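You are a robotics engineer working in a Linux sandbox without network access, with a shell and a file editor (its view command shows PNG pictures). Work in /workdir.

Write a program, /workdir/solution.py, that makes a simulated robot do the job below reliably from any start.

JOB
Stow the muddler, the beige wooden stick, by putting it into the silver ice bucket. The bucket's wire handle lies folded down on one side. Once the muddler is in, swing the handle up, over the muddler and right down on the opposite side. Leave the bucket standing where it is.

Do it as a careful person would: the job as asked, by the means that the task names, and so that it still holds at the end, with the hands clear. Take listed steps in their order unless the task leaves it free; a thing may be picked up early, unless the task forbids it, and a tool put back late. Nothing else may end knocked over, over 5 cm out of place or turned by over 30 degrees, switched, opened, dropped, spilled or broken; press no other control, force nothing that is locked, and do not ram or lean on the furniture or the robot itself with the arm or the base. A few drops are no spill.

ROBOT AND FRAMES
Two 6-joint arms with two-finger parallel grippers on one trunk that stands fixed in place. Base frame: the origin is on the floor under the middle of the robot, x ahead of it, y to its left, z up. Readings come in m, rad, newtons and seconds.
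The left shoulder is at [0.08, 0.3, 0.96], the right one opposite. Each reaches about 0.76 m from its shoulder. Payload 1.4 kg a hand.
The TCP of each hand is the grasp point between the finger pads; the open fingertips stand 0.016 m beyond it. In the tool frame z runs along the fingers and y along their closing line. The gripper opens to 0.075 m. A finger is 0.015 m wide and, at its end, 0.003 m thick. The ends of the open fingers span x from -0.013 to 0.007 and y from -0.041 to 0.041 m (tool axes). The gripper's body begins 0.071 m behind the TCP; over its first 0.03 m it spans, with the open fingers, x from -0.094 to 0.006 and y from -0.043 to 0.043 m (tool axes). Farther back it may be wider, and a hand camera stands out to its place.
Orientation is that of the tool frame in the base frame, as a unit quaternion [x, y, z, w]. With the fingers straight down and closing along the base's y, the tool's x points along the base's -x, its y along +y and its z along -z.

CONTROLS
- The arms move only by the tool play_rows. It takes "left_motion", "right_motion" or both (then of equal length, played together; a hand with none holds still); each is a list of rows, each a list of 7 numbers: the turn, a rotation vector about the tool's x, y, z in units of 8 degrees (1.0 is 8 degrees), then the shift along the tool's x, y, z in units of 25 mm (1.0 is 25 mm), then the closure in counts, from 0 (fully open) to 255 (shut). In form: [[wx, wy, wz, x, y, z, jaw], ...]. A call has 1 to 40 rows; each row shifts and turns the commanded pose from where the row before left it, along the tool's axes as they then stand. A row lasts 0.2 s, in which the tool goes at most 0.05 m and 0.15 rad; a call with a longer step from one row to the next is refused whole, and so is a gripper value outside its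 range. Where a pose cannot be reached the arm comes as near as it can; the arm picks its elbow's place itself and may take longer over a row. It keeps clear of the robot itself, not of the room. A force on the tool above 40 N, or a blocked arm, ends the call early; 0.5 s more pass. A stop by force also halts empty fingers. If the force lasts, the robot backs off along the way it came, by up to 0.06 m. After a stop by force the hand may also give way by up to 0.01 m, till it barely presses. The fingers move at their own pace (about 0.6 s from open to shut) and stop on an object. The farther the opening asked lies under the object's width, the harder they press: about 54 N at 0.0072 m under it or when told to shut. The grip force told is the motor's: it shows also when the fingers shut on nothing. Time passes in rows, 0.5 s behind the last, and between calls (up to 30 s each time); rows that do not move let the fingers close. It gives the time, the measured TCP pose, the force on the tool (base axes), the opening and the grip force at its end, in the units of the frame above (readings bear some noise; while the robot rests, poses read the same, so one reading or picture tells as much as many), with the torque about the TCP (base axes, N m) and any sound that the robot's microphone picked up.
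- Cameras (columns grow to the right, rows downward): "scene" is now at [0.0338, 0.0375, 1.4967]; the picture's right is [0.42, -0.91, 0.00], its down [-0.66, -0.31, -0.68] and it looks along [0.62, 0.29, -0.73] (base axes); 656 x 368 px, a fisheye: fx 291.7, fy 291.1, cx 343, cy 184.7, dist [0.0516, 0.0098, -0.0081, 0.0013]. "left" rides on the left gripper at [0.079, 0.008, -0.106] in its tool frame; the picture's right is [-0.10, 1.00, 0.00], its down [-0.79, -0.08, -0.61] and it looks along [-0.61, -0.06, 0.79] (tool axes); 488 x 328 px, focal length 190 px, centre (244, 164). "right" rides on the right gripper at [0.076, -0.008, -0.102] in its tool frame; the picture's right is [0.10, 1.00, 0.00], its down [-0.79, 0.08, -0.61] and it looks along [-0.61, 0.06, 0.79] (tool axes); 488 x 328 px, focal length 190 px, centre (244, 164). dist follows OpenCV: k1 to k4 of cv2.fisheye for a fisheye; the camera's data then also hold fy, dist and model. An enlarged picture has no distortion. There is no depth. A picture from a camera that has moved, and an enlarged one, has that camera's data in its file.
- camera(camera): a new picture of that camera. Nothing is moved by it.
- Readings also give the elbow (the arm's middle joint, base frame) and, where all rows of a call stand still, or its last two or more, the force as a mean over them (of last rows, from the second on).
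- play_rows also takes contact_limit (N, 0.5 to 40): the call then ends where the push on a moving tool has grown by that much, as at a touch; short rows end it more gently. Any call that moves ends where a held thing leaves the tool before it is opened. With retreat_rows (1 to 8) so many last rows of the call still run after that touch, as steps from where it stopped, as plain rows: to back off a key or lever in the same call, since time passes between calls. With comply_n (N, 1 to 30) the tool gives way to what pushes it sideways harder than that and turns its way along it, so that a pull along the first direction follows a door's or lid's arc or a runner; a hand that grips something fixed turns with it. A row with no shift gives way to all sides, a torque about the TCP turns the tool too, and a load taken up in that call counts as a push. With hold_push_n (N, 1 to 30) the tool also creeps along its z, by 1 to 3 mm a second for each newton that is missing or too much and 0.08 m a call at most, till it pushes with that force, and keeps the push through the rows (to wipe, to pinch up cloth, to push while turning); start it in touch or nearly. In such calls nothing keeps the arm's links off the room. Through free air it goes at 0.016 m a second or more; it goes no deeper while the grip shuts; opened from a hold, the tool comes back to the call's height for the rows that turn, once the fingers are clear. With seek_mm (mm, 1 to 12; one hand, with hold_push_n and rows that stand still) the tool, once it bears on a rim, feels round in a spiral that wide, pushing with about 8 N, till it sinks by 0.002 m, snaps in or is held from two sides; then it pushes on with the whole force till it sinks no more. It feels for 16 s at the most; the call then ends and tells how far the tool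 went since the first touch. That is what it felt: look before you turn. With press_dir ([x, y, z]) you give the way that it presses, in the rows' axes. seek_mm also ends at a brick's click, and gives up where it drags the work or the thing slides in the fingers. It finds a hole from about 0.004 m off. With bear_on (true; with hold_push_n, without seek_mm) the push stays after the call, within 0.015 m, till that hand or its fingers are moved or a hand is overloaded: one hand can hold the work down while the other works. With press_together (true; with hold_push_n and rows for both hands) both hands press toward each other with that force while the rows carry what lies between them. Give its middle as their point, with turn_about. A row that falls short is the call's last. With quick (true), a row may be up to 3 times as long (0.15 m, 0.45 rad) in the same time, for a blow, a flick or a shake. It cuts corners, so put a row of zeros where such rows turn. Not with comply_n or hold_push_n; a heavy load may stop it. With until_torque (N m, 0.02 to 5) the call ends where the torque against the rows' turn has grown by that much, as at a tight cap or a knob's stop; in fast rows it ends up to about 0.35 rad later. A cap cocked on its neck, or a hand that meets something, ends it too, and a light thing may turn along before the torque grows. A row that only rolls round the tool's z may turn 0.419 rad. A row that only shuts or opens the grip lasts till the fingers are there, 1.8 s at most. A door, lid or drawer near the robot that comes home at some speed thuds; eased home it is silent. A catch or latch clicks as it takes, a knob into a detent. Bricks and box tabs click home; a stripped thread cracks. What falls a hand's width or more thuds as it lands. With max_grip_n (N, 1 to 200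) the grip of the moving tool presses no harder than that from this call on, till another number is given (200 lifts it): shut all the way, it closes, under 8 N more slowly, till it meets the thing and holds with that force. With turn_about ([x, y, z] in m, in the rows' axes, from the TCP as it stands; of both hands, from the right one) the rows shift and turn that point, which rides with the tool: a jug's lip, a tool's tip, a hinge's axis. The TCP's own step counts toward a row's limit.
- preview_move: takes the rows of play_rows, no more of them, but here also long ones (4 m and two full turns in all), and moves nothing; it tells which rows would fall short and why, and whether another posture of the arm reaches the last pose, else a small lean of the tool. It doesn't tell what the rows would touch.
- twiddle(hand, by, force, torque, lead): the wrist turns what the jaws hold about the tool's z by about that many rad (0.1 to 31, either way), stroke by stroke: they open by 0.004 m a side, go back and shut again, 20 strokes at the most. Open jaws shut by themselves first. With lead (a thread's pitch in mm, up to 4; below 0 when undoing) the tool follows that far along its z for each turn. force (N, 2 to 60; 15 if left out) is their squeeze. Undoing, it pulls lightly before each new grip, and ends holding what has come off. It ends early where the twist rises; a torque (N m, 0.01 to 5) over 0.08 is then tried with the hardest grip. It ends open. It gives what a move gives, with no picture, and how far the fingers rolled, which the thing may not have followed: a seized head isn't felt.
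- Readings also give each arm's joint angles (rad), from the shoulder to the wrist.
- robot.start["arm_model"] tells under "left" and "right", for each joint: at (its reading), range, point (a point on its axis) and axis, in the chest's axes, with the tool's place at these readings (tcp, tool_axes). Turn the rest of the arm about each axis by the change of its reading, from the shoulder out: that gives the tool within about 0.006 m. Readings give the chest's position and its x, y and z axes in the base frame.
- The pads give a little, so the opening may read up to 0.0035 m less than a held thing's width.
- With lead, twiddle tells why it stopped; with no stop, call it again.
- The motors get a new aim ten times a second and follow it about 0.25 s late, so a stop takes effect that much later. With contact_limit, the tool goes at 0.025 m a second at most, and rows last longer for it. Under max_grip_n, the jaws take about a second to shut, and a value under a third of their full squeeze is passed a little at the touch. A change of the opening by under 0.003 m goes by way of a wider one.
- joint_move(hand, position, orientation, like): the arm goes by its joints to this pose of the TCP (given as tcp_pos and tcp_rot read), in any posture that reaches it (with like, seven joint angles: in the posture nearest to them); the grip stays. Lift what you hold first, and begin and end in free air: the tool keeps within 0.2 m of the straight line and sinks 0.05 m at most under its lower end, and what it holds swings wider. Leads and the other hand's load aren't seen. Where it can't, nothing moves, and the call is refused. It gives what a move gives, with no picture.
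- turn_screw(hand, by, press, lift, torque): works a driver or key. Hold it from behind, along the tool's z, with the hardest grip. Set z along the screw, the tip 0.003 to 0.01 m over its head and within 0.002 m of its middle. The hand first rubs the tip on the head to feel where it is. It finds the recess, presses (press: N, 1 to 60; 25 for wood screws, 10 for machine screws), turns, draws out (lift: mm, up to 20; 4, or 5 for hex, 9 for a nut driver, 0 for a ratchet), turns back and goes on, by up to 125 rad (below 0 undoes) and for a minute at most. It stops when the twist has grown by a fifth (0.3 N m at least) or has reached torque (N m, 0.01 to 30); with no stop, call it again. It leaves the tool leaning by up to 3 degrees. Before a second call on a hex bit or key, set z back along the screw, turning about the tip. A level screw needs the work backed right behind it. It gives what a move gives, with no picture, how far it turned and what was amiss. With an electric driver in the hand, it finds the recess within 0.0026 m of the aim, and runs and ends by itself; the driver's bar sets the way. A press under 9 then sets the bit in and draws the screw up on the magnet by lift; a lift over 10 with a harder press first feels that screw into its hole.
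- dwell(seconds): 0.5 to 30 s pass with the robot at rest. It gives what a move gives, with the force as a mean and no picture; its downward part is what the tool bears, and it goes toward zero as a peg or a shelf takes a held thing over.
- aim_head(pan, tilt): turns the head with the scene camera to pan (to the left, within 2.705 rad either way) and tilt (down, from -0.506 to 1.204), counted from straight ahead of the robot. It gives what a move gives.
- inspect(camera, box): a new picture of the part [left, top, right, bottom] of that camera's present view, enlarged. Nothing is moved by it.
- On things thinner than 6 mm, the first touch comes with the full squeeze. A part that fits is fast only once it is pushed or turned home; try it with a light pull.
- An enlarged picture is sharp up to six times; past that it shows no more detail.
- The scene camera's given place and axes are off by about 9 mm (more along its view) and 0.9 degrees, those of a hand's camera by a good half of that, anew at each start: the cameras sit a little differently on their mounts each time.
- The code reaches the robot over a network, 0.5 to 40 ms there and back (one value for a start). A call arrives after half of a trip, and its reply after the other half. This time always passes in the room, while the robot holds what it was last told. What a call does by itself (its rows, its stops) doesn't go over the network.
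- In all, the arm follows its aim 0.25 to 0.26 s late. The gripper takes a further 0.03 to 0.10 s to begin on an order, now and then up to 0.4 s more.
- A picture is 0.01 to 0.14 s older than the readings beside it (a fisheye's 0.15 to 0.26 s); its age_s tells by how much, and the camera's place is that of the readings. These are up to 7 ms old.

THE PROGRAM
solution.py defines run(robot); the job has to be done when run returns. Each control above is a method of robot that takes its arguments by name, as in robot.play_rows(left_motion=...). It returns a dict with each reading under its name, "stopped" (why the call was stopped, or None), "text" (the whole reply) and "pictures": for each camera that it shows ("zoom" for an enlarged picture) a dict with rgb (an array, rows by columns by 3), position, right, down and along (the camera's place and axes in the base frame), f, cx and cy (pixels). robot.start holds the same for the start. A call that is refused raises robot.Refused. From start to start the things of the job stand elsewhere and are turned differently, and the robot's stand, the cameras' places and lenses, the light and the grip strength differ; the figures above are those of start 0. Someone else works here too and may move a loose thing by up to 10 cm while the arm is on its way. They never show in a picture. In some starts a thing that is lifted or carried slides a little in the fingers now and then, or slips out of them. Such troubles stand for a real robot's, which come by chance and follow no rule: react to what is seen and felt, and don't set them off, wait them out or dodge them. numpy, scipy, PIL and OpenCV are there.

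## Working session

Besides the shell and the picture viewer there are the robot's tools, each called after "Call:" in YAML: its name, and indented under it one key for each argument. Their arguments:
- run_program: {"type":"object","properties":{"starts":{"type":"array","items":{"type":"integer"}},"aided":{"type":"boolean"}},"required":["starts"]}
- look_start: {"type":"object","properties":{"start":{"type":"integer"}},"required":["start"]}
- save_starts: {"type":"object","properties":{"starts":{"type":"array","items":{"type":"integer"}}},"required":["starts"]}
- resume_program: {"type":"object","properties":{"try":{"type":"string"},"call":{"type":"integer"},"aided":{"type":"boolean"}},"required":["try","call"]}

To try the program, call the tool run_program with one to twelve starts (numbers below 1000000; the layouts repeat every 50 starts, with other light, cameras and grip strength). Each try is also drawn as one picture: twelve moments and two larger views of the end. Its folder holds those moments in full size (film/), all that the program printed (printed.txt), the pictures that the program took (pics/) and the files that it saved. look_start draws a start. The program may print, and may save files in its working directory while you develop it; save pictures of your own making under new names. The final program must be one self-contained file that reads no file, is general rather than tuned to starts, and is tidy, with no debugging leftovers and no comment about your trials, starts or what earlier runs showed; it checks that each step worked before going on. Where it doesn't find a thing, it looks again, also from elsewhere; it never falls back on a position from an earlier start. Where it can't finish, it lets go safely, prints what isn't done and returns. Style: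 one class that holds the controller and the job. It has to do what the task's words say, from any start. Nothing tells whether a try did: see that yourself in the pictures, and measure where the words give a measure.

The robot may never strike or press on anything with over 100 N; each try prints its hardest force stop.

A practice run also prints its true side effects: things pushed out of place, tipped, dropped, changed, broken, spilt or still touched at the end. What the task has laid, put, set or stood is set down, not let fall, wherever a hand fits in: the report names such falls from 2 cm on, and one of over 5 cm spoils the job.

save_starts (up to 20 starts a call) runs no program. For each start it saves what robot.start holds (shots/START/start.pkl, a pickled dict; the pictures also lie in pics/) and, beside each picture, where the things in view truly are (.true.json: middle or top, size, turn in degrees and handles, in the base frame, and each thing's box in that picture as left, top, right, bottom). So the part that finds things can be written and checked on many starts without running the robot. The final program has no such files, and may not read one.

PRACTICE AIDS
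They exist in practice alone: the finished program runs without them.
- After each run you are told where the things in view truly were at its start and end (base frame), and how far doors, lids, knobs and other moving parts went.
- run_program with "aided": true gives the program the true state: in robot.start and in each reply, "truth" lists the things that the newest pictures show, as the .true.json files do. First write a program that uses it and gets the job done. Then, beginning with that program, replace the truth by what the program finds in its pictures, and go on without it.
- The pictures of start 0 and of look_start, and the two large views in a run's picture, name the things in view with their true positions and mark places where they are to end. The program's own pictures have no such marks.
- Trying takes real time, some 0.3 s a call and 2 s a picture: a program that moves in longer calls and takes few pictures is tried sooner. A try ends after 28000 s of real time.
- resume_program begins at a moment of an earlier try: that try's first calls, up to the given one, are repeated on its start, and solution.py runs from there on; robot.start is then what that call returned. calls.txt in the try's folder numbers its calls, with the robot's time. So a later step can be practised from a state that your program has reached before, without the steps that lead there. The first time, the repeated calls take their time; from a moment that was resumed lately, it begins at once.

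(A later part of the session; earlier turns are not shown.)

```bash
cd /workdir && cat src/c_job.py
```

```text
    # ------------------------------------------------------------------------ taking the muddler

    def plan_pick(self, hand, stick):
        """The most upright grasp of the lying muddler that leaves one end free for the other hand."""
        slants = np.r_[degrees(35, 105, 5), degrees(-105, -35, 5)]
        choices = combinations([1, -1], np.arange(-0.08, 0.001, 0.02), slants, degrees(-50, 50, 5))
        _, station, slant, tilt = choices
        position, axes, rising = pick_pose(stick, *choices)
        joints = np.stack([inverse(hand, position + rising * height, axes) for height in (0, 0.05)], 1)
        margin = self.margin(hand, joints).min(1)
        able = np.flatnonzero(margin > 0.06)
        points, thickness = self.body(hand, joints[able], PICK_GAP)
        room = (self.off_things(points) - thickness).min((1, 2))
        height = (points[:, 0, thickness > 0.006, 2] - thickness[thickness > 0.006]).min(1) - COUNTER
        cost = (tilt / 0.35)**2 + ((station + 0.02) / 0.05)**2 + (np.abs(slant) - 1.3)**2
        cost = cost[able] + 0.1 / margin[able] + np.exp((0.015 - room) / 0.006) + np.exp((0.012 - height) / 0.005)
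        cost += self.random.uniform(0, 2 * self.setbacks, len(cost))
        cost[(room < 0.005) | (height < 0.006)] = np.inf
        if not np.isfinite(cost).any():
            return np.inf, None
        return cost.min(), [choice[able[cost.argmin()]] for choice in choices]

    def sight_lying(self, hand, stick):
        """The lying muddler as a hand camera sees it, if it is near the guess; else None."""
        picture = self.look(hand)
        fits = [fit_stick(picture, (stick[0], way * stick[1]), (0.015, 0.1, 0.015), 0.04) for way in (1, -1)]
        (middle, axis), share = max(fits, key=lambda fit: fit[1])
        return (middle, unit(axis * [1, 1, 0])) if share > 0.6 and abs(middle[2] - COUNTER - 0.013) < 0.02 else None

    def come_astride(self, hand, stick, plan):
        """Lowers the open hand over the muddler, looking at it on the way in case it is moved.

        Gives the muddler as last seen, and whether the hand got down around it.
        """
        self.grip(hand, PICK_GAP)
        for height in (0.05, 0.028, 0.0):
            position, axes, rising = pick_pose(stick, *plan)
            if self.margin(hand, inverse(hand, position, axes)) < -0.05:
                return stick, False
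            if height == 0.05:
                self.travel(hand, inverse(hand, position + rising * height, axes))
            elif height:
                self.slide(hand, position + rising * height, axes, 0.3)
            else:
                self.slide(hand, position - UP * (0.006 + 0.016 * abs(axes[2, 1])), axes, 0.2)
            expected, stick = stick, self.sight_lying(hand, stick)
            if stick is None or norm(stick_points(stick) - stick_points(expected)).max() > 0.008 + 0.3 * height:
                return stick, False
        return stick, True

    def close_on(self, hand, stick):
        """Shuts slowly and in one go, as the muddler rolls; a tilted hand sinks with its lower fingertip."""
        position, axes = self.pose(hand)
        closing = axes[:, 1]
        sinking = UP * abs(closing[2]) * (PICK_GAP / 2 - PROFILE[:, 1].min())
        amiss = (stick[0] - position + sinking) @ closing
        centring = closing * [1, 1, 0] * amiss / (1 - closing[2]**2)
        self.slide(hand, self.aimed(hand)[0] + centring - 0.4 * sinking, speed=0.1)
        self.grip(hand, 0, 5)
        self.grip(hand, 0)

    def pick(self, hand, stick):
        """Lifts the muddler from the counter."""
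        for _ in range(3):
            plan = self.plan_pick(hand, stick)[1]
            if plan is None:
                raise RuntimeError("the muddler lies out of reach")
            stick, astride = self.come_astride(hand, stick, plan)
            if astride:
                self.close_on(hand, stick)
                if self.holding(hand):
                    self.note_hold(hand, stick)
                    self.slide(hand, self.pose(hand)[0] + 0.05 * UP - 0.02 * self.pose(hand)[1][:, 2], speed=0.3)
                    self.check_hold(hand)
                    return
                self.grip(hand, PICK_GAP)
            if self.pose(hand)[0][2] < COUNTER + 0.045:
                self.back_off(hand, 0.05)
            if stick is None:
                break
        raise RuntimeError("the muddler could not be picked up")

    def plan_handover(self, giver, slant):
        """Joints for the giver, and the end and spin at which the other hand takes the muddler."""
        taker, (middle, axis) = OTHER[giver], self.held[giver]
        joints = self.random.uniform([-1, -0.6, 0.6, -1.35, -1.35, -1.9], [1, 1.4, 2.6, 1.35, 1.35, 1.9], (400000, 6))
        position, axes, _ = forward(giver, joints)
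        centres = position + axes @ middle
        near = np.all((centres > [self.edge + 0.01, -0.3, 0.9]) & (centres < [self.edge + 0.22, 0.3, 1.16]), 1)
        joints, position, axes, centres = (np.repeat(part[near], 6, 0) for part in (joints, position, axes, centres))
        end, spin = self.random.choice([1, -1], len(joints)), self.random.uniform(-np.pi, np.pi, len(joints))
        taking, taking_axes = end_pose((centres, axes @ axis), end, slant, spin)
        giving = np.stack([joints, inverse(giver, position - 0.045 * axes[..., 2], axes)], 1)
        taking = np.stack([inverse(taker, taking - back * taking_axes[..., 2], taking_axes) for back in (0, 0.05)], 1)
        margin = np.minimum(self.margin(giver, giving).min(1), self.margin(taker, taking).min(1))
        able = np.flatnonzero(margin > 0.12)[:3000]
        first, thickness = self.body(giver, giving[able, 0], PICK_GAP)
        second = self.body(taker, taking[able, 0], PICK_GAP)[0]
        apart = (nearest(first, second) - thickness).min(1) - 0.008
        room = np.inf
        for hand, poses, hold in ((giver, giving, self.held[giver]), (taker, taking, None)):
            points, thickness = self.body(hand, poses[able], PICK_GAP, hold)
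            room = np.minimum(room, (np.minimum(self.off_things(points), points[..., 2] - COUNTER) - thickness).min((1, 2)))
        cost = 0.3 / margin[able] + np.exp((0.025 - apart) / 0.008) + np.exp((0.025 - room) / 0.008)
        cost += (centres[able, 2] - COUNTER) / 0.1 + np.maximum(self.edge + 0.09 - centres[able, 0], 0) / 0.04
        if len(able) == 0 or cost.min() > 20:
            raise RuntimeError("no way to pass the muddler from hand to hand")
        best = able[cost.argmin()]
        return joints[best], end[best], spin[best]

    def hand_over(self, giver, slant):
        """Passes the muddler to the other hand, which takes it by one end."""
        taker = OTHER[giver]
        goal, end, spin = self.plan_handover(giver, slant)
        self.travel(giver, goal, 0.7)
        self.check_hold(giver)
        stick = self.held_stick(giver)
        self.grip(taker, PICK_GAP)
        for back in (0.05, 0.02, 0.0):
            position, axes = end_pose(stick, end, slant, spin)
            if back == 0.05:
                self.travel(taker, inverse(taker, position - back * axes[:, 2], axes))
            else:
                self.slide(taker, position - back * axes[:, 2], axes, 0.3)
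            stick = self.sight_stick(taker, stick, (0.005, 0.04, 0.04), 0.03) or stick
        self.grip(taker, 0)
        if not self.holding(taker):
            raise RuntimeError(f"the {taker} hand missed the muddler")
        self.note_hold(taker, stick)
        del self.held[giver]
        self.grip(giver, PICK_GAP)
        self.back_off(giver, 0.045)
        self.park(giver)
        self.check_hold(taker)

    # ----------------------------------------------------------------------------- putting it in

    def let_go(self, hand):
        """Opens the fingers a little at first, so that the muddler settles between them."""
        del self.held[hand]
        self.grip(hand, self.reading[hand + "_finger_gap"] + 0.006)
        self.grip(hand, PICK_GAP)

    def plan_entry(self, hand, hold):
        """The cost of the best way to lean the muddler in, with its azimuth, spin and first lean."""
        choices = [choice[:, None] for choice in combinations(self.side + degrees(0, 300, 60), degrees(0, 355, 5),
                                                              degrees(35, 55, 10), degrees(22, 36, 2))]
        position, axes = entry_pose(hold, np.linspace(0, 1, 9), *choices)
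        joints = inverse(hand, self.bucket + position, axes)
        leaving = inverse(hand, self.bucket + position[:, -1] - 0.04 * axes[:, -1, :, 2], axes[:, -1])
        joints = np.concatenate([joints, leaving[:, None]], 1)
        margin = self.margin(hand, joints).min(1)
        able = np.flatnonzero(margin > 0.04)
        points, thickness = self.body(hand, joints[able, -4:], PICK_GAP)
        room = (self.off_things(points) - thickness).min((1, 2), initial=1)
        cost = 0.15 / margin[able] + np.exp((0.015 - room) / 0.006) + choices[2][able, 0] - 10 * (choices[3][able, 0] - 0.25)
        if len(able) == 0:
            return np.inf, None
        return cost.min(), [choice[able[cost.argmin()], 0] for choice in choices]

    def best_slant(self, hand):
        """How the muddler should point from the fingers, so that it can be put in."""
        def cost(slant):
            axis = np.array([np.sin(slant), 0, np.cos(slant)])
            return self.plan_entry(hand, (axis * (LENGTH / 2 - END_HOLD), axis))[0]
        slants = degrees(10, 40, 5)
        costs = np.array([cost(slant) for slant in slants])
        return slants[1 + np.argmin(costs[:-2] + costs[1:-1] + costs[2:])]

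    def put_in(self, hand):
        """Leans the held muddler into the bucket, sets its foot down and lets go."""
        def path(*shares):
            position, axes = entry_pose(self.held[hand], np.linspace(*shares, 8), *plan)
            return inverse(hand, self.bucket + position, axes)

        for _ in range(4):
            cost, plan = self.plan_entry(hand, self.held[hand])
            if cost > 20:
                raise RuntimeError("no way to lean the muddler into the bucket")
            self.travel(hand, path(0, 0)[0], 0.7)
            bucket, axis = self.bucket, self.held[hand][1]
            self.check_hold(hand)
            if self.sight_bucket(hand) is None:
                self.survey(hand, 1)
            elif norm(self.bucket - bucket) < 0.015 and norm(self.held[hand][1] - axis) < 0.1:
                break
        else:
            raise RuntimeError("the bucket or the muddler will not keep its place")
        self.follow(hand, path(0, 0.35), 0.4)
        self.check_hold(hand)
        self.sight_bucket(hand)
        self.follow(hand, path(0.35, 0.75), 0.3)
        self.sight_bucket(hand)
        self.follow(hand, path(0.75, 1), 0.15)
        self.let_go(hand)
        self.back_off(hand, 0.04)

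    def lay_down(self, hand):
        """Lays the held muddler on the counter, as flat as the hand allows."""
        middle, axis = self.held[hand]
        azimuth, spin, slope, y = combinations(degrees(0, 330, 30), degrees(0, 345, 15), degrees(-40, 40, 10),
                                               SIDE[hand] * np.array([0.15, 0.25, 0.35]))
        axes = around(turned(level(azimuth), UP, slope), spin) @ around(axis, np.array(0.0)).T
        height = COUNTER + 0.013 + np.abs(np.sin(slope)) * LENGTH / 2
        position = np.stack([np.full(len(y), self.edge + 0.12), y, height], 1) - axes @ middle
        down, above = inverse(hand, position, axes), inverse(hand, position + 0.05 * UP, axes)
        points, thickness = self.body(hand, down, PICK_GAP)
        able = ((np.minimum(self.margin(hand, down), self.margin(hand, above)) > 0.1)
                & ((points[..., 2] - thickness).min(1) > COUNTER) & (self.room(hand, above) > 0.015))
        if not able.any():
            raise RuntimeError("no place to lay the muddler down")
        best = np.where(able, np.abs(slope) + 0.02 * norm(above - self.joints(hand)), np.inf).argmin()
        self.travel(hand, above[best], 0.7)
        self.slide(hand, position[best], speed=0.2)
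        self.let_go(hand)
        self.back_off(hand, 0.04)

    def look_inside(self, hand):
        """Looks down into the bucket, from up to three places, and tells whether the muddler is there."""
        self.grip(hand, OPEN)
        joints = self.viewpoints(hand)
        position, axes, _ = forward(hand, joints)
        steepness = unit(position + axes @ LENS - self.bucket)[:, 2]
        cost = norm(joints - self.joints(hand)) - 20 * np.minimum(steepness, 0.96)
        for _ in range(3):
            goal = joints[cost.argmin()]
            cost += 3 * (norm(joints - goal) < 0.8)
            self.travel(hand, goal)
            self.sight_bucket(hand)
            picture = self.look(hand)
            opening = np.zeros(picture["gripper"].shape, np.uint8)
            rim = project(picture, self.bucket + RIM_TOP * UP + 0.082 * level(degrees(0, 350, 10)))
            cv2.fillConvexPoly(opening, cv2.convexHull(np.round(rim).astype(np.int32)), 1)
            if np.sum((wood_patches(picture)[0] > 0) & (opening > 0) & ~picture["gripper"]) > 150:
                return True
        return False

    # -------------------------------------------------------------------------------- the handle

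    def swing_course(self, hand, along, flip):
        """The cheapest run of rolls and skews through the swing, for one hand and hold; None if there is none."""
        roll, skew = combinations(degrees(-140, 60, 10), degrees(-60, 60, 12))
        near = (np.abs(roll[:, None] - roll) < 0.36) & (np.abs(skew[:, None] - skew) < 0.22)
        costs, courses, before, best = None, None, None, (np.inf, None)
        for tilt in SWING:
            position, axes = handle_pose(self.side, along, flip, tilt, roll, skew)
            joints = inverse(hand, self.bucket + position, axes)
            margin = self.margin(hand, joints)
            if tilt in SWING[[0, -1]]:
                margin = np.minimum(margin, self.margin(hand, inverse(hand, self.bucket + position - 0.03 * axes[..., 2], axes)))
            able = margin > 0.08
            if tilt > 0.7:
                able &= (roll > -0.2) & (roll < 0.9) & (np.abs(skew) < 0.85)
            if costs is not None:
                able &= near[:, before[0]].any(1)
            able = np.flatnonzero(able)
            points, thickness = self.body(hand, joints[able], max(handle_gap(tilt), 0.012))
            room = self.off_things(points, folded=False) - thickness
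            wire = self.bucket + wire_points(self.side, min(tilt, FOLDED), degrees(-90, 90, 6))[0]
            room = np.minimum(room, np.where(thickness > 0.004, nearest(points, wire) - thickness - 0.004, 1)).min(1)
            cost = np.where(room > 0, 0.03 / margin[able] + 0.3 * np.exp(-np.maximum(room, 0) / 0.004), np.inf)
            if tilt > 0.7:
                cost += (np.maximum(roll[able] - np.interp(tilt, [0.85, 1.6], [0, 0.7]), 0) / 0.25)**2
            if tilt > 1.2:
                cost += 0.5 * ((skew[able] / 0.5)**2 + ((roll[able] - 0.35) / 0.7)**2)
            course = able[:, None]
            if costs is not None and len(able):
                steps = nearest(joints[able][:, None], before[1][:, None, None]).T[0]**2
                totals = np.where(near[np.ix_(able, before[0])] & (steps < 0.35), costs + 2 * steps, np.inf)
                cost, course = cost + totals.min(1), np.hstack([courses[totals.argmin(1)], course])
            open_ = np.isfinite(cost)
            if not open_.any():
                break
            costs, courses, before = cost[open_], course[open_], (able[open_], joints[able[open_]])
            if tilt < -0.7:
                total = costs.min() + 14 * (tilt - SWING[-1]) + 6 * (1 / np.cos(along) - 1)
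                course = courses[costs.argmin()]
                best = min(best, (total, (hand, along, flip, SWING[:len(course)], roll[course], skew[course])),
                           key=lambda entry: entry[0])
        return best

    def swing(self):
        """Raises the handle on a fingertip, then carries it over and down in a light pinch."""
        plans = [self.swing_course(hand, along, flip) for hand in SIDE for along in degrees(-60, 60, 15) for flip in (1, -1)]
        plan = min(plans, key=lambda entry: entry[0])[1]
        if plan is None:
            raise RuntimeError("the handle is out of reach")
        hand, along, flip, tilts, rolls, skews = plan

        def poses(first, last):
            tilt = np.linspace(first, last, 30)
            roll, skew = (np.interp(-tilt, -tilts, ndimage.gaussian_filter1d(turns, 0.6)) for turns in (rolls, skews))
            position, axes = handle_pose(self.side, along, flip, tilt, roll, skew)
            deeper = np.interp(tilt, np.radians([55, 73]), [0, 0.0025 + 0.002 * min(self.setbacks, 3)])
            return self.bucket + position - deeper[:, None] * level(self.side + along), axes

        def check_pinch():
            """After a setback the handle may stand up, and empty fingers go on to push it down."""
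            if self.reading[hand + "_finger_gap"] < 0.0015 and not self.setbacks:
                raise RuntimeError("the handle is not between the fingers")

        self.park(OTHER[hand])
        self.grip(hand, float(handle_gap(tilts[0])))
        for back, up in ((0.04, 0.05), (0.03, 0.0), (0.012, 0.0)):
            position, axes = (part[0] for part in poses(tilts[0], tilts[0]))
            position = position - back * unit(axes[:, 2] * [1, 1, 0]) + up * UP
            if up:
                self.travel(hand, inverse(hand, position, axes))
            else:
                self.slide(hand, position, axes, 0.3)
            self.check_bucket(hand)
        self.slide(hand, *(part[0] for part in poses(tilts[0], tilts[0])), 0.2)
        self.lifted = True
        self.spread[-2:, -2:] += 0.006**2 * np.eye(2)
        self.follow(hand, inverse(hand, *poses(tilts[0], PINCH_AT + 0.01)), 0.2,
                    handle_gap(np.linspace(tilts[0], PINCH_AT + 0.01, 30)))
        self.grip(hand, 0, 2)
        check_pinch()
        self.follow(hand, inverse(hand, *poses(PINCH_AT, tilts[-1])), 0.4)
        check_pinch()
        self.grip(hand, 0.012)
        self.back_off(hand, 0.03, 0.2)

    # ----------------------------------------------------------------------------------- the job

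    def draw_back(self):
        """Opens the hands that hold nothing, backs them off whatever is near, and parks them."""
        for hand in SIDE:
            if hand not in self.held:
                if self.gap[hand] == 0:
                    self.grip(hand, self.reading[hand + "_finger_gap"] + 0.012)
                if self.room(hand, self.joints(hand)) < 0.005:
                    self.back_off(hand, 0.04)
                self.park(hand)

    def get_bearings(self):
        """Finds the bucket and the side on which its handle lies, with all three cameras."""
        evidence = self.find_bucket()
        self.side = handle_side(evidence)[0]
        for hand in SIDE:
            evidence += self.survey(hand, 3)
            self.park(hand)
        self.side = handle_side(evidence)[0]

    def prepare(self):
        for hand in SIDE:
            self.calibrate_lens(hand)
        self.get_bearings()

    def stow(self):
        """Takes the muddler, from wherever it now is, and puts it in the bucket."""
        if not self.held:
            stick = self.find_muddler()
            if stick is None:
                if self.look_inside("left"):
                    return
                raise RuntimeError("the muddler is not to be seen")
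            self.pick(min(SIDE, key=lambda hand: self.plan_pick(hand, stick)[0] + 6 * (hand == "left")), stick)
        for _ in range(3):
            (hand,) = self.held
            if self.plan_entry(hand, self.held[hand])[0] < 8:
                break
            self.hand_over(hand, self.best_slant(OTHER[hand]))
        (hand,) = self.held
        self.put_in(hand)
        if not self.look_inside(hand):
            raise RuntimeError("the muddler is not seen in the bucket")

    def handle_at(self, side, tolerance):
        """Whether the head camera shows the handle folded down on that side."""
        self.draw_back()
        seen, agreement = handle_side(self.find_bucket())
        return agreement > 0.6 and np.cos(seen - side) > np.cos(tolerance)

    def fold_over(self):
        """Swings the handle over, after a new survey if the bucket may have been turned or moved."""
        self.lifted = self.lifted and not self.handle_at(self.side, 0.5)
        if not self.lifted and (self.setbacks or not self.handle_at(self.side, 0.2)):
            self.get_bearings()
        self.swing()
        if not self.handle_at(self.side + np.pi, 0.5):
            raise RuntimeError("the handle does not lie on the other side")

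    def attempt(self, step, tries):
        """Does a step, starting it afresh after each setback."""
        self.setbacks = 0
        while True:
            try:
                if self.setbacks:
                    self.draw_back()
                return step()
            except self.troubles:
                self.setbacks += 1
                if self.setbacks == tries:
                    raise

    def run(self):
        undone = ["the muddler is not in the bucket", "the handle is not swung over"]
        try:
            self.attempt(self.prepare, 3)
            self.attempt(self.stow, 10)
            del undone[0]
            self.attempt(self.fold_over, 5)
            print("Done: the muddler is in the bucket and the handle lies on the other side.")
        except self.troubles as trouble:
            print(f"Not done: {'; '.join(undone)} ({trouble}).")
            for hand in list(self.held):
                with suppress(*self.troubles):
                    self.lay_down(hand)
            with suppress(*self.troubles):
                self.draw_back()


def run(robot):
    MuddlerJob(robot).run()
```

```bash
cd /workdir && cat src/d_dbg.py && cat brief.py && cat src/x_pick.py src/x_rel.py && ls runs | tail -20
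```

```text
# ---- debugging wrapper
import time, traceback, pickle, functools
np.set_printoptions(precision=4, suppress=True, linewidth=220)
_log = open("log.txt", "w")
_depth = [0]
def L(*a):
    print("  " * _depth[0], *a, file=_log, flush=True)
def fmt(v):
    if isinstance(v, (tuple, list)): return "(" + ", ".join(fmt(x) for x in v) + ")"
    if isinstance(v, dict): return "{..}"
    if isinstance(v, (float, np.floating)): return "%.4f" % v
    if isinstance(v, np.ndarray) and v.size > 20: return "arr%s" % (v.shape,)
    return str(v)
class Spy:
    def __init__(s, robot):
        s.r, s.start, s.Refused, s.n, s.truth, s.pics = robot, robot.start, robot.Refused, 0, {}, 0
        s.note(robot.start)
    def note(s, r):
        for t in r.get("truth", []) or []: s.truth[t["name"]] = t
    def __getattr__(s, name):
        def call(**k):
            r = getattr(s.r, name)(**k); s.n += 1; s.note(r)
            if r.get("stopped") or "out of reach" in r["text"] or "sound" in r["text"].lower(): L("!!", s.n, name, r.get("stopped"), [l for l in r["text"].split("\n") if "reach" in l or "sound" in l.lower()])
            return r
        return call
def true_stick(job):
    t = job.robot.truth.get("muddler")
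    return t and (t["centre"], t["yaw"], t["tilt"])
def wrap(name, extra=None, head=False):
    f = getattr(MuddlerJob, name)
    def g(self, *a, **k):
        if head: L(">", name, fmt(a), "call", self.robot.n, "t", self.reading["t"]); _depth[0] += 1
        t0 = time.process_time()
        try: r = f(self, *a, **k)
        except Exception as e:
            if name in ("stow", "fold_over", "prepare", "draw_back"): L("EXC", name, repr(e), traceback.extract_tb(e.__traceback__)[-1].lineno)
            raise
        finally:
            if head: _depth[0] -= 1
        L("<" if head else "-", name, "#%d" % self.robot.n, fmt(r) if r is not None or not head else "", extra(self, *a, **k) if extra else "", "%.1fs" % (time.process_time() - t0))
        return r
    setattr(MuddlerJob, name, g)
def binfo(s, *a):
    t, h = s.robot.truth.get("ice bucket"), s.robot.truth.get("ice bucket handle")
    return "B %s true %s side %s bias %s" % (s.bucket[:2], t and (t["centre"], (t["yaw"] + 90) % 360 - 180, t["tilt"], h and h["now"]), s.side is not None and round(np.degrees(s.side)), (np.degrees(s.bias[a[0]]).round(1), round(1000 * s.state[FIRST_STATE[a[0]] + 6], 1)) if a else "")
_fs, _fb = fit_stick, fit_bucket
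shares = []
records, JOB = [], []
def rec(kind, a, r):
    p = dict(a[0]); rgb = p.pop("rgb")
    if not (records and records[-1]["n"] == JOB[0].robot.n): png = cv2.imencode(".png", np.ascontiguousarray(rgb))[1]
    else: png = records[-1]["png"]
    if "gripper" in p: p["gripper"] = np.packbits(p["gripper"])
    j = JOB[0]
    records.append(dict(kind=kind, n=j.robot.n, pic=p, png=png, args=a[1:], out=r, truth=dict(j.robot.truth), state=j.state.copy(), lens=dict(j.lens_shift), reading={k: v for k, v in j.reading.items() if k not in ("pictures", "truth", "arm_model")}))
def fit_stick(*a):
    r = _fs(*a); shares.append(round(r[1], 2)); rec("stick", a, r); return r
def fit_bucket(*a):
    r = _fb(*a); shares.append(round(float(r[2]), 2)); rec("bucket", a, r); return r
def sh():
    r = list(shares); shares.clear(); return r
for n in ("pick", "hand_over", "put_in", "swing", "stow", "fold_over", "prepare", "get_bearings", "draw_back", "survey", "look_inside"): wrap(n, head=True)
wrap("handle_at"); wrap("let_go", lambda s, h: (s.reading["stopped"], s.pose(h)[0]))
wrap("calibrate_lens", lambda s, h: s.lens_shift[h])
wrap("find_bucket", lambda s, *a: (binfo(s), sh())); wrap("sight_bucket", lambda s, h: (binfo(s, h), sh()))
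for n in ("find_muddler", "sight_lying", "sight_stick"): wrap(n, lambda s, *a: ("true", true_stick(s), sh()))
wrap("check_hold", lambda s, h: fmt(s.held.get(h)))
for n in ("plan_pick", "plan_handover", "plan_entry", "best_slant"): wrap(n)
wrap("grip", lambda s, h, *a: (h, a, s.reading[h + "_finger_gap"], s.reading[h + "_gripper_force"], "F", s.reading[h + "_force"]))
_sc = MuddlerJob.swing_course
def sc(s, *a):
    r = _sc(s, *a)
    if r[1] is not None and r[0] < sc.best: sc.best = r[0]; L("course %.1f" % r[0], r[1][0], np.degrees(r[1][1]).round(), r[1][2], np.degrees(r[1][3][-1]).round(), np.degrees(r[1][4]).round().astype(int), np.degrees(r[1][5]).round().astype(int))
    return r
sc.best = np.inf
MuddlerJob.swing_course = sc
_follow = MuddlerJob.follow
def follow(s, hand, path, *a, **k):
    before = inverse(hand, *s.read_pose(hand))
    trim = s.trim[hand].copy()
    _follow(s, hand, path, *a, **k)
    MOVES.append(dict(hand=hand, speed=a[0] if a else 1, before=before, aim=s.aim[hand].copy(), lead=s.lead[hand].copy(), trim=trim, read=inverse(hand, *s.read_pose(hand)), n=s.robot.n))
    want = forward(hand, s.aim[hand] + s.bias[hand])[0]
    if IN and s.robot.start.get("truth"):
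        s.robot.camera(camera=hand); t, h = s.robot.truth["ice bucket"], s.robot.truth["ice bucket handle"]; L("  TRUE", t["centre"], t["yaw"], t["tilt"], h["now"])
    L(". follow", hand, "#%d" % s.robot.n, want.round(3), "err", ((s.pose(hand)[0] - want) * 1000).round(1), "F", s.reading[hand + "_force"], "gap", s.reading[hand + "_finger_gap"])
MuddlerJob.follow = follow
IN, MOVES = [], []
_swing = MuddlerJob.swing
def swing(s, *a):
    IN.append(1); sc.best = np.inf
    try: return _swing(s, *a)
    finally: IN.clear()
MuddlerJob.swing = swing
def run(robot):
    job = MuddlerJob(Spy(robot))
    JOB.append(job)
    try: job.run()
    except Exception: L(traceback.format_exc()); print(traceback.format_exc().split(chr(10))[-2])
    pickle.dump(MOVES, open("moves.pkl", "wb"))
    pickle.dump(records, open("rec.pkl", "wb"))
    L("END t", job.reading["t"], "calls", job.robot.n)
import sys,glob,re
for d in sorted(glob.glob('runs/%s_start*'%sys.argv[1]),key=lambda x:int(x.split('start')[1])):
    T=open(d+'/log.txt').read().split('\n'); print('==',d[5:],[l for l in T if 'END' in l])
    for l in T:
        if re.search('EXC|!!|Error|sight_\w+ #\d+ None',l): print('  ',l.strip()[:170])
    c=[l for l in T if 'course' in l]
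    if c and len(sys.argv)>2:
        print('  ',c[-1].strip()[:40],re.findall(r'side (-?\d+)',[l for l in T if 'side' in l][-1]))
        tr=[re.sub(r', 0.91\d\]','',l.split('TRUE')[1]).replace('[','').replace('0.','').replace('.0','').replace(',','') for l in T if 'TRUE' in l]; print('  ','|'.join(t for i,t in enumerate(tr) if i==0 or i>2))

_comb = combinations
def run(robot):
    global combinations
    job = MuddlerJob(Spy(robot)); JOB.append(job)
    _close = MuddlerJob.close_on
    def close(s, hand, stick):
        def rel(tag):
            p, ax = s.pose(hand); mid, a = stick; c = mid + a * ((p - mid) @ a)
            s.robot.camera(camera=hand); t = np.array(s.robot.truth["muddler"]["centre"]); T0.append(t)
            L("REL", tag, "moved", ((t - T0[0]) * 1000)[[0, 2]].round(), ((c - p) @ ax * 1000).round(1), "tip", ((carried(p, ax, hand_points(s.reading[hand + "_finger_gap"])[:4])[:, 2].min() - c[2]) * 1000).round(1), "err", ((p - s.aimed(hand)[0]) * 1000).round(1), "gap", s.reading[hand + "_finger_gap"])
        T0 = []; sl, gr = s.slide, s.grip
        s.slide = lambda *a, **k: (sl(*a, **k), rel("step"))
        s.grip = lambda *a, **k: (gr(*a, **k), len(a) == 2 and rel("shut"))
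        try: rel("land"); _close(s, hand, stick); s.back = s.aimed(hand)
        finally: del s.slide, s.grip
    MuddlerJob.close_on = close
    try:
        for hand in SIDE: job.calibrate_lens(hand)
        job.side = handle_side(job.find_bucket())[0]; job.survey("right", 3); job.park("right")
        for least in TILTS:
            stick = job.find_muddler()
            def comb(*r):
                if len(r) == 4 and len(r[3]) == 21: r = r[:3] + (r[3][np.abs(r[3]) > np.radians(least - 1)],)
                return _comb(*r)
            combinations = comb
            try:
                job.pick("right", stick); L("RESULT", least, "ok", job.held["right"])
                job.slide("right", job.back[0] + 0.006 * UP, job.back[1], 0.2); job.let_go("right"); job.back_off("right", 0.05)
            except RuntimeError as e: L("RESULT", least, e)
            job.draw_back()
    except Exception: L(traceback.format_exc()); print(traceback.format_exc().split(chr(10))[-2])
    pickle.dump(MOVES, open("moves.pkl", "wb")); pickle.dump(records, open("rec.pkl", "wb"))
TILTS = (0, 40, 45, 50)

def run(robot):
    job = MuddlerJob(Spy(robot)); JOB.append(job)
    try:
        job.prepare()
        for turn in range(2):
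            job.attempt(job.fold_over, 3)
            job.robot.camera(camera="scene"); L("RELEASED", job.robot.truth["ice bucket handle"]["now"])
            job.lifted = False
            if not turn: job.side = None; job.get_bearings()
    except Exception: L(traceback.format_exc()); print(traceback.format_exc().split(chr(10))[-2])
    pickle.dump(records, open("rec.pkl", "wb"))
023_start25
024_start13
024_start14
024_start31
025_start4
026_start12
027_start13
027_start17
027_start39
028_start13
028_start17
028_start39
029_start13
029_start17
030_start15
030_start2
030_start21
030_start25
030_start29
030_start31
```

```bash
cd /workdir && python3 -W ignore brief.py 030 | cut -c1-220 | head -150
```

```text
== 030_start2 [' END t 250.2 calls 103']
== 030_start15 [' END t 276.0 calls 116']
   - sight_lying #32 None ('true', ([0.703, -0.099, 0.834], -126.0, 0), [0.31, 0.48]) 0.2s
   EXC stow RuntimeError('the muddler could not be picked up') 938
   - sight_bucket #94 None ('B [0.6116 0.1457] true ([0.607, 0.146, 0.915], 85.0, 0, 93.0) side 85 bias (array([ 0.5,  0. , -0.6,  0.4, -0.7,  1.7]), np.float64(3.1))', [0.5
== 030_start21 [' END t 318.0 calls 122']
   !! 39 play_rows stopped in row 16 (right hand): the held thing left the tool; the commanded pose is now the measured one []
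   EXC stow RuntimeError('a move of the right arm failed: the muddler slipped out of the fingers') 617
   EXC stow RuntimeError('the right arm cannot reach') 662
== 030_start25 [' END t 296.5 calls 115']
== 030_start29 [' END t 480.8 calls 196']
   EXC fold_over RuntimeError('the handle is not between the fingers') 1157
   !! 141 play_rows stopped in row 19 (right hand): the held thing left the tool; the commanded pose is now the measured one []
   EXC fold_over RuntimeError('a move of the right arm failed: stopped in row 19 (right hand): the held thing left the tool; the commanded pose is now the measured one') 617
   !! 143 play_rows stopped in row 9 (right hand): the held thing left the tool; the commanded pose is now the measured one []
   EXC draw_back RuntimeError('a move of the right arm failed: stopped in row 9 (right hand): the held thing left the tool; the commanded pose is now the measured one') 617
== 030_start31 [' END t 290.9 calls 113']
   EXC stow RuntimeError('the right arm cannot reach') 662
```

```bash
cd /workdir && awk '/> fold_over/{f=1} f' runs/030_start29/log.txt | cut -c1-250 | grep -v "^ *course" | head -120
```

```text
 > fold_over () call 69 t 182.9
   > draw_back () call 69 t 182.9
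     . follow left #71 [0.44 0.43 1.  ] err [ 0.7 -0.2 -0.9] F [4.5, 1.3, 2.4] gap 0.075
     . follow right #72 [ 0.44 -0.43  1.  ] err [-1.8  1.6 -0.7] F [5.0, -3.1, 3.0] gap 0.0477
   < draw_back #72   0.1s
   - find_bucket #75 arr(180,) ('B [0.5946 0.0956] true ([0.593, 0.101, 0.915], -79.0, 0, 93.0) side -82 bias ', [0.85]) 0.7s
   - handle_at #75 True  0.8s
   > swing () call 75 t 194.9
       TRUE [0.593, 0.101, 0.915] 11.0 0 93.0
     . follow left #77 [0.44 0.43 1.  ] err [-0.4 -0.5 -0.9] F [0.4, -1.3, -2.2] gap 0.075
     - grip #78 None ('right', (0.06,), 0.0596, 0.1, 'F', [3.4, -2.1, 1.4]) 0.0s
       TRUE [0.593, 0.101, 0.915] 11.0 0 93.0
     . follow right #80 [ 0.57  -0.042  1.047] err [ 0.3 -0.4  6.7] F [-3.9, -0.9, 0.2] gap 0.0596
     - sight_bucket #81 arr(180,) ('B [0.594  0.0955] true ([0.593, 0.101, 0.915], -79.0, 0, 93.0) side -82 bias (array([-1.3,  0.3,  0.4,  1.5,  0.8,  0. ]), np.float64(1.4))', [0.94]) 0.2s
       TRUE [0.593, 0.101, 0.915] 11.0 0 93.0
     . follow right #83 [ 0.573 -0.033  0.997] err [-0.9 -0.7 -1.5] F [-1.3, -1.0, 1.4] gap 0.0596
     - find_bucket #86 arr(180,) ('B [0.594  0.0955] true ([0.593, 0.101, 0.915], -79.0, 0, 93.0) side -82 bias ', [0.82]) 0.7s
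       TRUE [0.593, 0.101, 0.915] 11.0 0 93.0
     . follow right #88 [ 0.579 -0.016  0.997] err [-0.5 -1.  -0.7] F [-6.9, -1.2, 0.0] gap 0.0596
     - sight_bucket #89 arr(180,) ('B [0.5998 0.0841] true ([0.593, 0.101, 0.915], -79.0, 0, 93.0) side -82 bias (array([-0.9,  0.2,  0.4,  1.6,  0.6, -0.3]), np.float64(1.4))', [0.61, 0.76]) 0.3s
       TRUE [0.593, 0.101, 0.915] 11.0 0 93.0
     . follow right #91 [ 0.588 -0.016  0.997] err [-1.   0.8 -1.3] F [-7.7, -0.2, -0.2] gap 0.0596
       TRUE [0.593, 0.101, 0.915] 11.0 0 93.0
     . follow right #94 [0.579 0.009 1.056] err [ 0.3  0.6 -2.1] F [6.1, 1.7, 0.5] gap 0.0155
     - grip #95 None ('right', (0, 2), 0.0, 0.2, 'F', [1.5, 0.3, -1.2]) 0.0s
   EXC fold_over RuntimeError('the handle is not between the fingers') 1157
 > draw_back () call 95 t 229.8
   . follow left #96 [0.44 0.43 1.  ] err [ 0.1 -0.3  0.8] F [-3.2, -1.5, -2.3] gap 0.075
   - grip #97 None ('right', (0.012,), 0.0121, 0.1, 'F', [5.2, 1.4, 0.5]) 0.0s
   . follow right #98 [ 0.44 -0.43  1.  ] err [-0.2 -0.7  1.4] F [1.6, -0.1, -0.7] gap 0.0121
 < draw_back #98   2.9s
 > fold_over () call 98 t 241.0
   > draw_back () call 98 t 241.0
     . follow left #99 [0.44 0.43 1.  ] err [ 0.4 -0.2  1.5] F [-0.5, -0.7, -1.4] gap 0.075
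     . follow right #100 [ 0.44 -0.43  1.  ] err [-0.2 -0.7  1.5] F [4.7, -1.6, 2.4] gap 0.0121
   < draw_back #100   0.0s
   - find_bucket #103 arr(180,) ('B [0.5998 0.0841] true ([0.593, 0.101, 0.915], -79.0, 0, 93.0) side -82 bias ', [0.86]) 0.5s
   - handle_at #103 True  0.5s
   > get_bearings () call 103 t 244.3
     - find_bucket #106 arr(180,) ('B [0.5998 0.0841] true ([0.593, 0.101, 0.915], -79.0, 0, 93.0) side -82 bias ', [0.86]) 0.3s
     > survey (left, 3) call 106 t 245.8
       . follow left #107 [0.509 0.193 1.11 ] err [2.6 0.8 1.1] F [-4.6, -0.3, -2.8] gap 0.075
       - sight_bucket #108 arr(180,) ('B [0.5929 0.0928] true ([0.593, 0.101, 0.915], -79.0, 0, 93.0) side -80 bias (array([ 0. ,  0. , -0.3,  0.4, -1.1, -1.2]), np.float64(2.7))', [0.97]) 0.1s
       . follow left #109 [0.502 0.053 1.085] err [-2.3  0.3  1.9] F [-3.2, 4.9, -3.3] gap 0.075
       - sight_bucket #110 arr(180,) ('B [0.5927 0.0939] true ([0.593, 0.101, 0.915], -79.0, 0, 93.0) side -80 bias (array([-0.1,  0. , -0.3,  0.3, -0.9, -1.4]), np.float64(2.4))', [0.95]) 0.1s
       . follow left #111 [0.481 0.228 1.053] err [-1.7 -0.9  1. ] F [5.7, 0.8, 0.8] gap 0.075
       - sight_bucket #112 arr(180,) ('B [0.5927 0.0938] true ([0.593, 0.101, 0.915], -79.0, 0, 93.0) side -80 bias (array([-0.1,  0. , -0.4,  0.2, -0.9, -1.4]), np.float64(2.4))', [0.97]) 0.1s
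     < survey #112 arr(180,)  2.9s
     . follow left #113 [0.44 0.43 1.  ] err [ 0.3  0.9 -3.2] F [-1.6, -1.5, -1.5] gap 0.075
     > survey (right, 3) call 113 t 276.0
       . follow right #114 [ 0.502 -0.014  1.11 ] err [ 0.6  1.3 -1.7] F [-4.3, -4.1, -4.4] gap 0.0121
       - sight_bucket #115 arr(180,) ('B [0.5926 0.0941] true ([0.593, 0.101, 0.915], -79.0, 0, 93.0) side -80 bias (array([-0.9,  0.1,  0.5,  1.6,  0.4, -0.2]), np.float64(1.0))', [0.9]) 0.2s
       . follow right #117 [ 0.481 -0.04   1.053] err [-2.1 -0.2 -1.7] F [3.0, 1.0, -0.5] gap 0.0121
       - sight_bucket #118 arr(180,) ('B [0.5925 0.0938] true ([0.593, 0.101, 0.915], -79.0, 0, 93.0) side -80 bias (array([-0.9, -0. ,  0.9,  1.5,  0.4, -0.1]), np.float64(1.2))', [0.93]) 0.1s
       . follow right #119 [0.451 0.093 1.109] err [-0.6 -1.5  1.2] F [-4.2, -10.2, -7.1] gap 0.0121
       - sight_bucket #120 arr(180,) ('B [0.5929 0.0945] true ([0.593, 0.101, 0.915], -79.0, 0, 93.0) side -80 bias (array([-1. ,  0.1,  0.9,  1.5,  0.6,  0. ]), np.float64(1.7))', [0.94]) 0.1s
     < survey #120 arr(180,)  1.3s
     . follow right #121 [ 0.44 -0.43  1.  ] err [ 1.7  0.3 -1.5] F [4.3, -1.0, 1.7] gap 0.0121
   < get_bearings #121   4.6s
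   > swing () call 121 t 307.9
       TRUE [0.593, 0.101, 0.915] 11.0 0 93.0
     . follow left #123 [0.44 0.43 1.  ] err [-0.9  2.1 -2.1] F [-1.8, -1.1, -1.5] gap 0.075
     - grip #124 None ('right', (0.06,), 0.0599, 0.0, 'F', [3.7, -1.4, 1.2]) 0.0s
       TRUE [0.593, 0.101, 0.915] 11.0 0 93.0
     . follow right #126 [ 0.566 -0.041  1.047] err [-0.1  0.2  1.9] F [-4.1, -0.5, -0.1] gap 0.0599
     - sight_bucket #127 arr(180,) ('B [0.5927 0.0949] true ([0.593, 0.101, 0.915], -79.0, 0, 93.0) side -83 bias (array([-1.3,  0.2,  0.6,  1.6,  0.9, -0.1]), np.float64(1.4))', [0.94]) 0.1s
       TRUE [0.593, 0.101, 0.915] 11.0 0 93.0
     . follow right #129 [ 0.569 -0.031  0.997] err [-0.4 -0.8  0.1] F [0.8, -1.7, 2.5] gap 0.0599
     - find_bucket #132 arr(180,) ('B [0.5927 0.0949] true ([0.593, 0.101, 0.915], -79.0, 0, 93.0) side -83 bias ', [0.83]) 0.4s
       TRUE [0.593, 0.101, 0.915] 11.0 0 93.0
     . follow right #134 [ 0.576 -0.014  0.997] err [-1.7 -0.2 -2. ] F [-6.6, -2.1, -0.7] gap 0.0599
     - find_bucket #137 arr(180,) ('B [0.5927 0.0949] true ([0.593, 0.101, 0.915], -79.0, 0, 93.0) side -83 bias ', [0.78]) 0.6s
       TRUE [0.593, 0.101, 0.915] 11.0 0 93.0
     . follow right #139 [ 0.58  -0.003  0.997] err [ 0.3 -0.4 -0.1] F [-6.0, -2.2, -0.2] gap 0.0599
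     !! 141 play_rows stopped in row 19 (right hand): the held thing left the tool; the commanded pose is now the measured one []
   EXC fold_over RuntimeError('a move of the right arm failed: stopped in row 19 (right hand): the held thing left the tool; the commanded pose is now the measured one') 617
 > draw_back () call 141 t 339.9
   . follow left #142 [0.44 0.43 1.  ] err [ 1.  -1.1 -1.7] F [4.1, 1.5, 0.6] gap 0.075
   !! 143 play_rows stopped in row 9 (right hand): the held thing left the tool; the commanded pose is now the measured one []
   EXC draw_back RuntimeError('a move of the right arm failed: stopped in row 9 (right hand): the held thing left the tool; the commanded pose is now the measured one') 617
 > draw_back () call 143 t 343.4
   . follow left #144 [0.44 0.43 1.  ] err [-1.9 -0.3 -0.4] F [5.9, 1.8, 1.8] gap 0.075
   . follow right #145 [ 0.44 -0.43  1.  ] err [ 0.1  0.2 -2.5] F [-0.3, 1.8, -3.0] gap 0.0122
 < draw_back #145   5.2s
 > fold_over () call 145 t 355.4
   > draw_back () call 145 t 355.4
     . follow left #146 [0.44 0.43 1.  ] err [-1.9 -0.5 -0.1] F [2.3, 0.3, 1.1] gap 0.075
     . follow right #147 [ 0.44 -0.43  1.  ] err [ 0.2 -0.6 -1.5] F [1.1, 0.9, -1.9] gap 0.0122
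   < draw_back #147   0.0s
   - find_bucket #150 arr(180,) ('B [0.5927 0.0949] true ([0.58, 0.094, 0.915], -88.0, 0, 93.0) side -83 bias ', [0.9]) 0.6s
   - handle_at #150 True  0.6s
   > get_bearings () call 150 t 358.7
     - find_bucket #153 arr(180,) ('B [0.5927 0.0949] true ([0.58, 0.094, 0.915], -88.0, 0, 93.0) side -83 bias ', [0.9]) 0.5s
     > survey (left, 3) call 153 t 360.3
       . follow left #154 [0.502 0.203 1.11 ] err [ 2.1 -0.6 -0.4] F [-0.8, 0.5, -0.6] gap 0.075
       - sight_bucket #155 arr(180,) ('B [0.583  0.0883] true ([0.58, 0.094, 0.915], -88.0, 0, 93.0) side -86 bias (array([ 0.1,  0. , -0.4,  0.1, -0.9, -1.3]), np.float64(2.4))', [0.95]) 0.2s
       . follow left #156 [0.492 0.048 1.085] err [-1.4 -0.  -1.8] F [-1.0, 2.0, -1.4] gap 0.075
       - sight_bucket #157 arr(180,) ('B [0.5821 0.0888] true ([0.58, 0.094, 0.915], -88.0, 0, 93.0) side -86 bias (array([ 0.1,  0. , -0.3,  0.1, -0.8, -1.4]), np.float64(2.3))', [0.95]) 0.1s
       . follow left #158 [0.471 0.223 1.053] err [ 0.1 -2.1 -0.2] F [4.8, 0.8, 0.7] gap 0.075
       - sight_bucket #159 arr(180,) ('B [0.582  0.0886] true ([0.58, 0.094, 0.915], -88.0, 0, 93.0) side -86 bias (array([ 0.1,  0.1, -0.4,  0.1, -0.8, -1.4]), np.float64(2.3))', [0.96]) 0.1s
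     < survey #159 arr(180,)  6.1s
     . follow left #160 [0.44 0.43 1.  ] err [-0.6  0.4 -0.9] F [-4.1, -2.2, -2.0] gap 0.075
     > survey (right, 3) call 160 t 394.0
       . follow right #161 [ 0.491 -0.019  1.11 ] err [ 3.4  1.8 -4.2] F [-2.8, -2.7, -2.5] gap 0.0122
       - sight_bucket #162 arr(180,) ('B [0.5817 0.0879] true ([0.58, 0.094, 0.915], -88.0, 0, 93.0) side -86 bias (array([-1.2,  0.2,  0.5,  1.6,  0.9, -0.1]), np.float64(1.6))', [0.88]) 0.1s
       . follow right #164 [ 0.471 -0.046  1.053] err [2.3 0.6 0.8] F [2.7, 1.7, 1.3] gap 0.0122
       - sight_bucket #165 arr(180,) ('B [0.5811 0.0863] true ([0.58, 0.094, 0.915], -88.0, 0, 93.0) side -86 bias (array([-1.2,  0.1,  0.7,  1.6,  0.9, -0.2]), np.float64(1.4))', [0.94]) 0.1s
       . follow right #166 [0.44  0.085 1.109] err [-0.5 -1.8 -2.4] F [-5.4, -11.6, -7.7] gap 0.0122
       - sight_bucket #167 arr(180,) ('B [0.5809 0.0863] true ([0.58, 0.094, 0.915], -88.0, 0, 93.0) side -86 bias (array([-1.2,  0.1,  0.8,  1.3,  0.9,  0. ]), np.float64(1.6))', [0.98]) 0.2s
     < survey #167 arr(180,)  1.7s
     . follow right #168 [ 0.44 -0.43  1.  ] err [ 2.1 -0.3  1.8] F [2.9, -0.9, 0.4] gap 0.0122
   < get_bearings #168   8.3s
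   > swing () call 168 t 425.7
       TRUE [0.58, 0.094, 0.915] 2.0 0 93.0
     . follow left #170 [0.44 0.43 1.  ] err [-0.3  0.9 -0.9] F [-2.9, -1.1, -1.9] gap 0.075
     - grip #171 None ('right', (0.06,), 0.0597, 0.1, 'F', [3.7, 0.0, 1.3]) 0.0s
       TRUE [0.58, 0.094, 0.915] 2.0 0 93.0
     . follow right #173 [ 0.538 -0.035  1.047] err [-0.9 -0.  -1.7] F [-2.4, -1.6, 0.5] gap 0.0597
     - sight_bucket #174 arr(180,) ('B [0.5808 0.0868] true ([0.58, 0.094, 0.915], -88.0, 0, 93.0) side -91 bias (array([-1.4,  0.2,  0.7,  1.3,  0.8,  0. ]), np.float64(1.5))', [0.92]) 0.2s
       TRUE [0.58, 0.094, 0.915] 2.0 0 93.0
```

```bash
cd /workdir && awk '/> pick/{f=1} /> hand_over/{f=0} f' runs/030_start31/log.txt | cut -c1-250 | head -50; grep "course" runs/030_start29/log.txt | cut -c1-220
```

```text
   > pick (right, ([ 0.7306 -0.1565  0.833 ], [0.2861 0.9582 0.    ])) call 29 t 79.5
     - plan_pick #29 (3.0427, (1, -0.0400, -0.8727, -0.5236))  0.0s
     - grip #30 None ('right', (0.048,), 0.0479, 0.0, 'F', [4.4, -0.9, 1.2]) 0.0s
     . follow right #31 [ 0.687 -0.185  0.89 ] err [ 2.5 -0.6  4.6] F [-7.2, -1.1, 0.0] gap 0.0479
     - sight_lying #32 ([ 0.7458 -0.1523  0.8281], [ 0.2725  0.9621 -0.    ]) ('true', ([0.732, -0.173, 0.834], -108.0, 0), [0.97, 0.69]) 0.3s
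     . follow right #33 [ 0.714 -0.185  0.866] err [-0.3 -0.1  0.5] F [-6.5, -0.2, 0.8] gap 0.0479
     - sight_lying #34 ([ 0.7435 -0.1642  0.8333], [ 0.285   0.9585 -0.    ]) ('true', ([0.732, -0.173, 0.834], -108.0, 0), [0.94, 0.36]) 0.4s
     . follow right #35 [ 0.724 -0.2    0.833] err [ 3.   4.2 16. ] F [-10.0, -1.0, 3.4] gap 0.0479
     - sight_lying #36 ([ 0.7443 -0.1649  0.8333], [ 0.286   0.9582 -0.    ]) ('true', ([0.732, -0.173, 0.834], -108.0, 0), [0.95, 0.35]) 0.4s
     . follow right #37 [ 0.727 -0.201  0.83 ] err [ 1.9  4.7 19.5] F [-7.1, 0.1, 4.2] gap 0.0479
     - grip #38 None ('right', (0, 5), 0.0184, 7.5, 'F', [-1.0, 0.3, 2.8]) 0.0s
     - grip #39 None ('right', (0,), 0.018, 46.9, 'F', [-1.1, 0.4, 2.2]) 0.0s
   EXC stow RuntimeError('the right arm cannot reach') 662
 > draw_back () call 39 t 105.0
   . follow left #40 [0.44 0.43 1.  ] err [-1.1 -1.9 -0.8] F [3.3, 2.0, 1.1] gap 0.0749
 < draw_back #40   0.0s
 > stow () call 40 t 106.2
   - plan_entry #40 (inf, None)  0.2s
   - plan_entry #40 (20.4254, (-0.4363, 0.0000, 0.7854, 0.5585))  0.5s
   - plan_entry #40 (15.2379, (-0.4363, 0.0000, 0.7854, 0.5236))  0.2s
   - plan_entry #40 (4.1289, (-0.4363, 0.0000, 0.7854, 0.4538))  0.2s
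   - plan_entry #40 (2.2578, (-0.4363, 0.0000, 0.6109, 0.4189))  0.2s
   - plan_entry #40 (1.3458, (-0.4363, 0.0000, 0.6109, 0.3840))  0.3s
   - plan_entry #40 (2.3175, (-0.4363, 0.0000, 0.6109, 0.3840))  0.2s
   - plan_entry #40 (5.8644, (-0.4363, 0.0000, 0.6109, 0.3840))  0.2s
   - best_slant #40 0.5236  1.8s
     course 17.8 left -60.0 1 -60.0 [20 20 20 30 30 10  0  0  0  0  0  0 10 10 10] [24 24 24 36 36 24 24 24 24 24 24 24 24 12 12]
     course 7.9 left -45.0 1 -68.0 [ 20  20  20  20  10  10   0   0   0 -10 -20 -30 -40 -50 -50 -50] [24 24 24 24 24 24 24 24 24 24 24 24 36 48 48 48]
     course 5.3 right -45.0 1 -68.0 [ 30  30  20  10   0 -10 -10 -30 -40 -50 -50 -50 -50 -50 -50 -50] [ 0  0  0  0  0  0  0  0 12 24 36 48 60 60 60 60]
     course 3.8 right -30.0 1 -68.0 [ 30  30  20  10   0 -10 -10 -30 -40 -50 -60 -60 -60 -60 -60 -60] [ 0  0  0  0  0  0 12 12 24 36 48 60 60 60 60 60]
     course 3.6 right -15.0 1 -68.0 [  20   20   10    0  -10  -10  -10  -30  -50  -70  -80  -90 -100 -110 -110 -120] [12 12 12 12 12 24 36 36 36 36 48 48 48 48 48 48]
     course 17.7 left -60.0 1 -60.0 [ 20  20  20  30  30  10  10  20  20  10 -10 -20 -30 -40 -40] [24 24 24 36 36 24 24 24 12  0  0  0  0 12 12]
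     course 7.7 left -45.0 1 -68.0 [ 20  20  20  20  10  10   0   0   0 -10 -20 -30 -40 -50 -50 -50] [24 24 24 24 24 24 24 24 24 24 24 24 36 48 48 48]
     course 5.3 right -45.0 1 -68.0 [ 30  30  20  10   0 -10 -10 -30 -40 -50 -50 -50 -50 -50 -50 -50] [ 0  0  0  0  0  0  0  0 12 24 36 48 60 60 60 60]
     course 3.8 right -30.0 1 -68.0 [ 30  30  20  10   0 -10 -10 -30 -40 -50 -60 -60 -60 -60 -60 -60] [ 0  0  0  0  0  0 12 12 24 36 48 60 60 60 60 60]
     course 3.6 right -15.0 1 -68.0 [  20   20   10    0  -10  -10  -10  -30  -50  -70  -80  -90 -100 -110 -110 -120] [12 12 12 12 12 24 36 36 36 36 48 48 48 48 48 48]
     course 15.6 left -60.0 1 -68.0 [ 20  20  20  20  30  10   0   0   0   0 -10 -20 -30 -40 -40 -30] [24 24 24 24 36 24 12 12 12  0  0  0  0  0  0  0]
     course 7.1 left -45.0 1 -68.0 [ 10  10  10  10  10   0   0   0   0 -10 -20 -30 -40 -50 -50 -50] [12 12 12 12 12 12 12 12 12 12 12 12 12 24 24 24]
     course 6.7 left -30.0 1 -68.0 [ 30  30  20  20  10   0   0   0   0 -10 -20 -30 -40 -50 -50 -50] [36 36 36 36 36 36 36 36 36 36 36 36 36 36 36 36]
     course 5.4 right -45.0 1 -68.0 [ 30  30  20  10   0 -10 -10 -30 -40 -50 -50 -50 -50 -50 -50 -50] [ 0  0  0  0  0  0  0  0 12 24 36 48 60 60 60 60]
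     course 3.7 right -30.0 1 -68.0 [ 30  30  20  10   0 -10 -10 -30 -40 -50 -60 -60 -60 -60 -60 -60] [ 0  0  0  0  0  0  0  0 12 24 36 48 60 60 60 60]
     course 3.0 right -15.0 1 -68.0 [  30   30   20   10    0  -10  -10  -30  -50  -60  -70  -80  -90 -100 -110 -120] [12 12 12 12 12 12 24 24 24 36 48 48 48 48 48 48]
```

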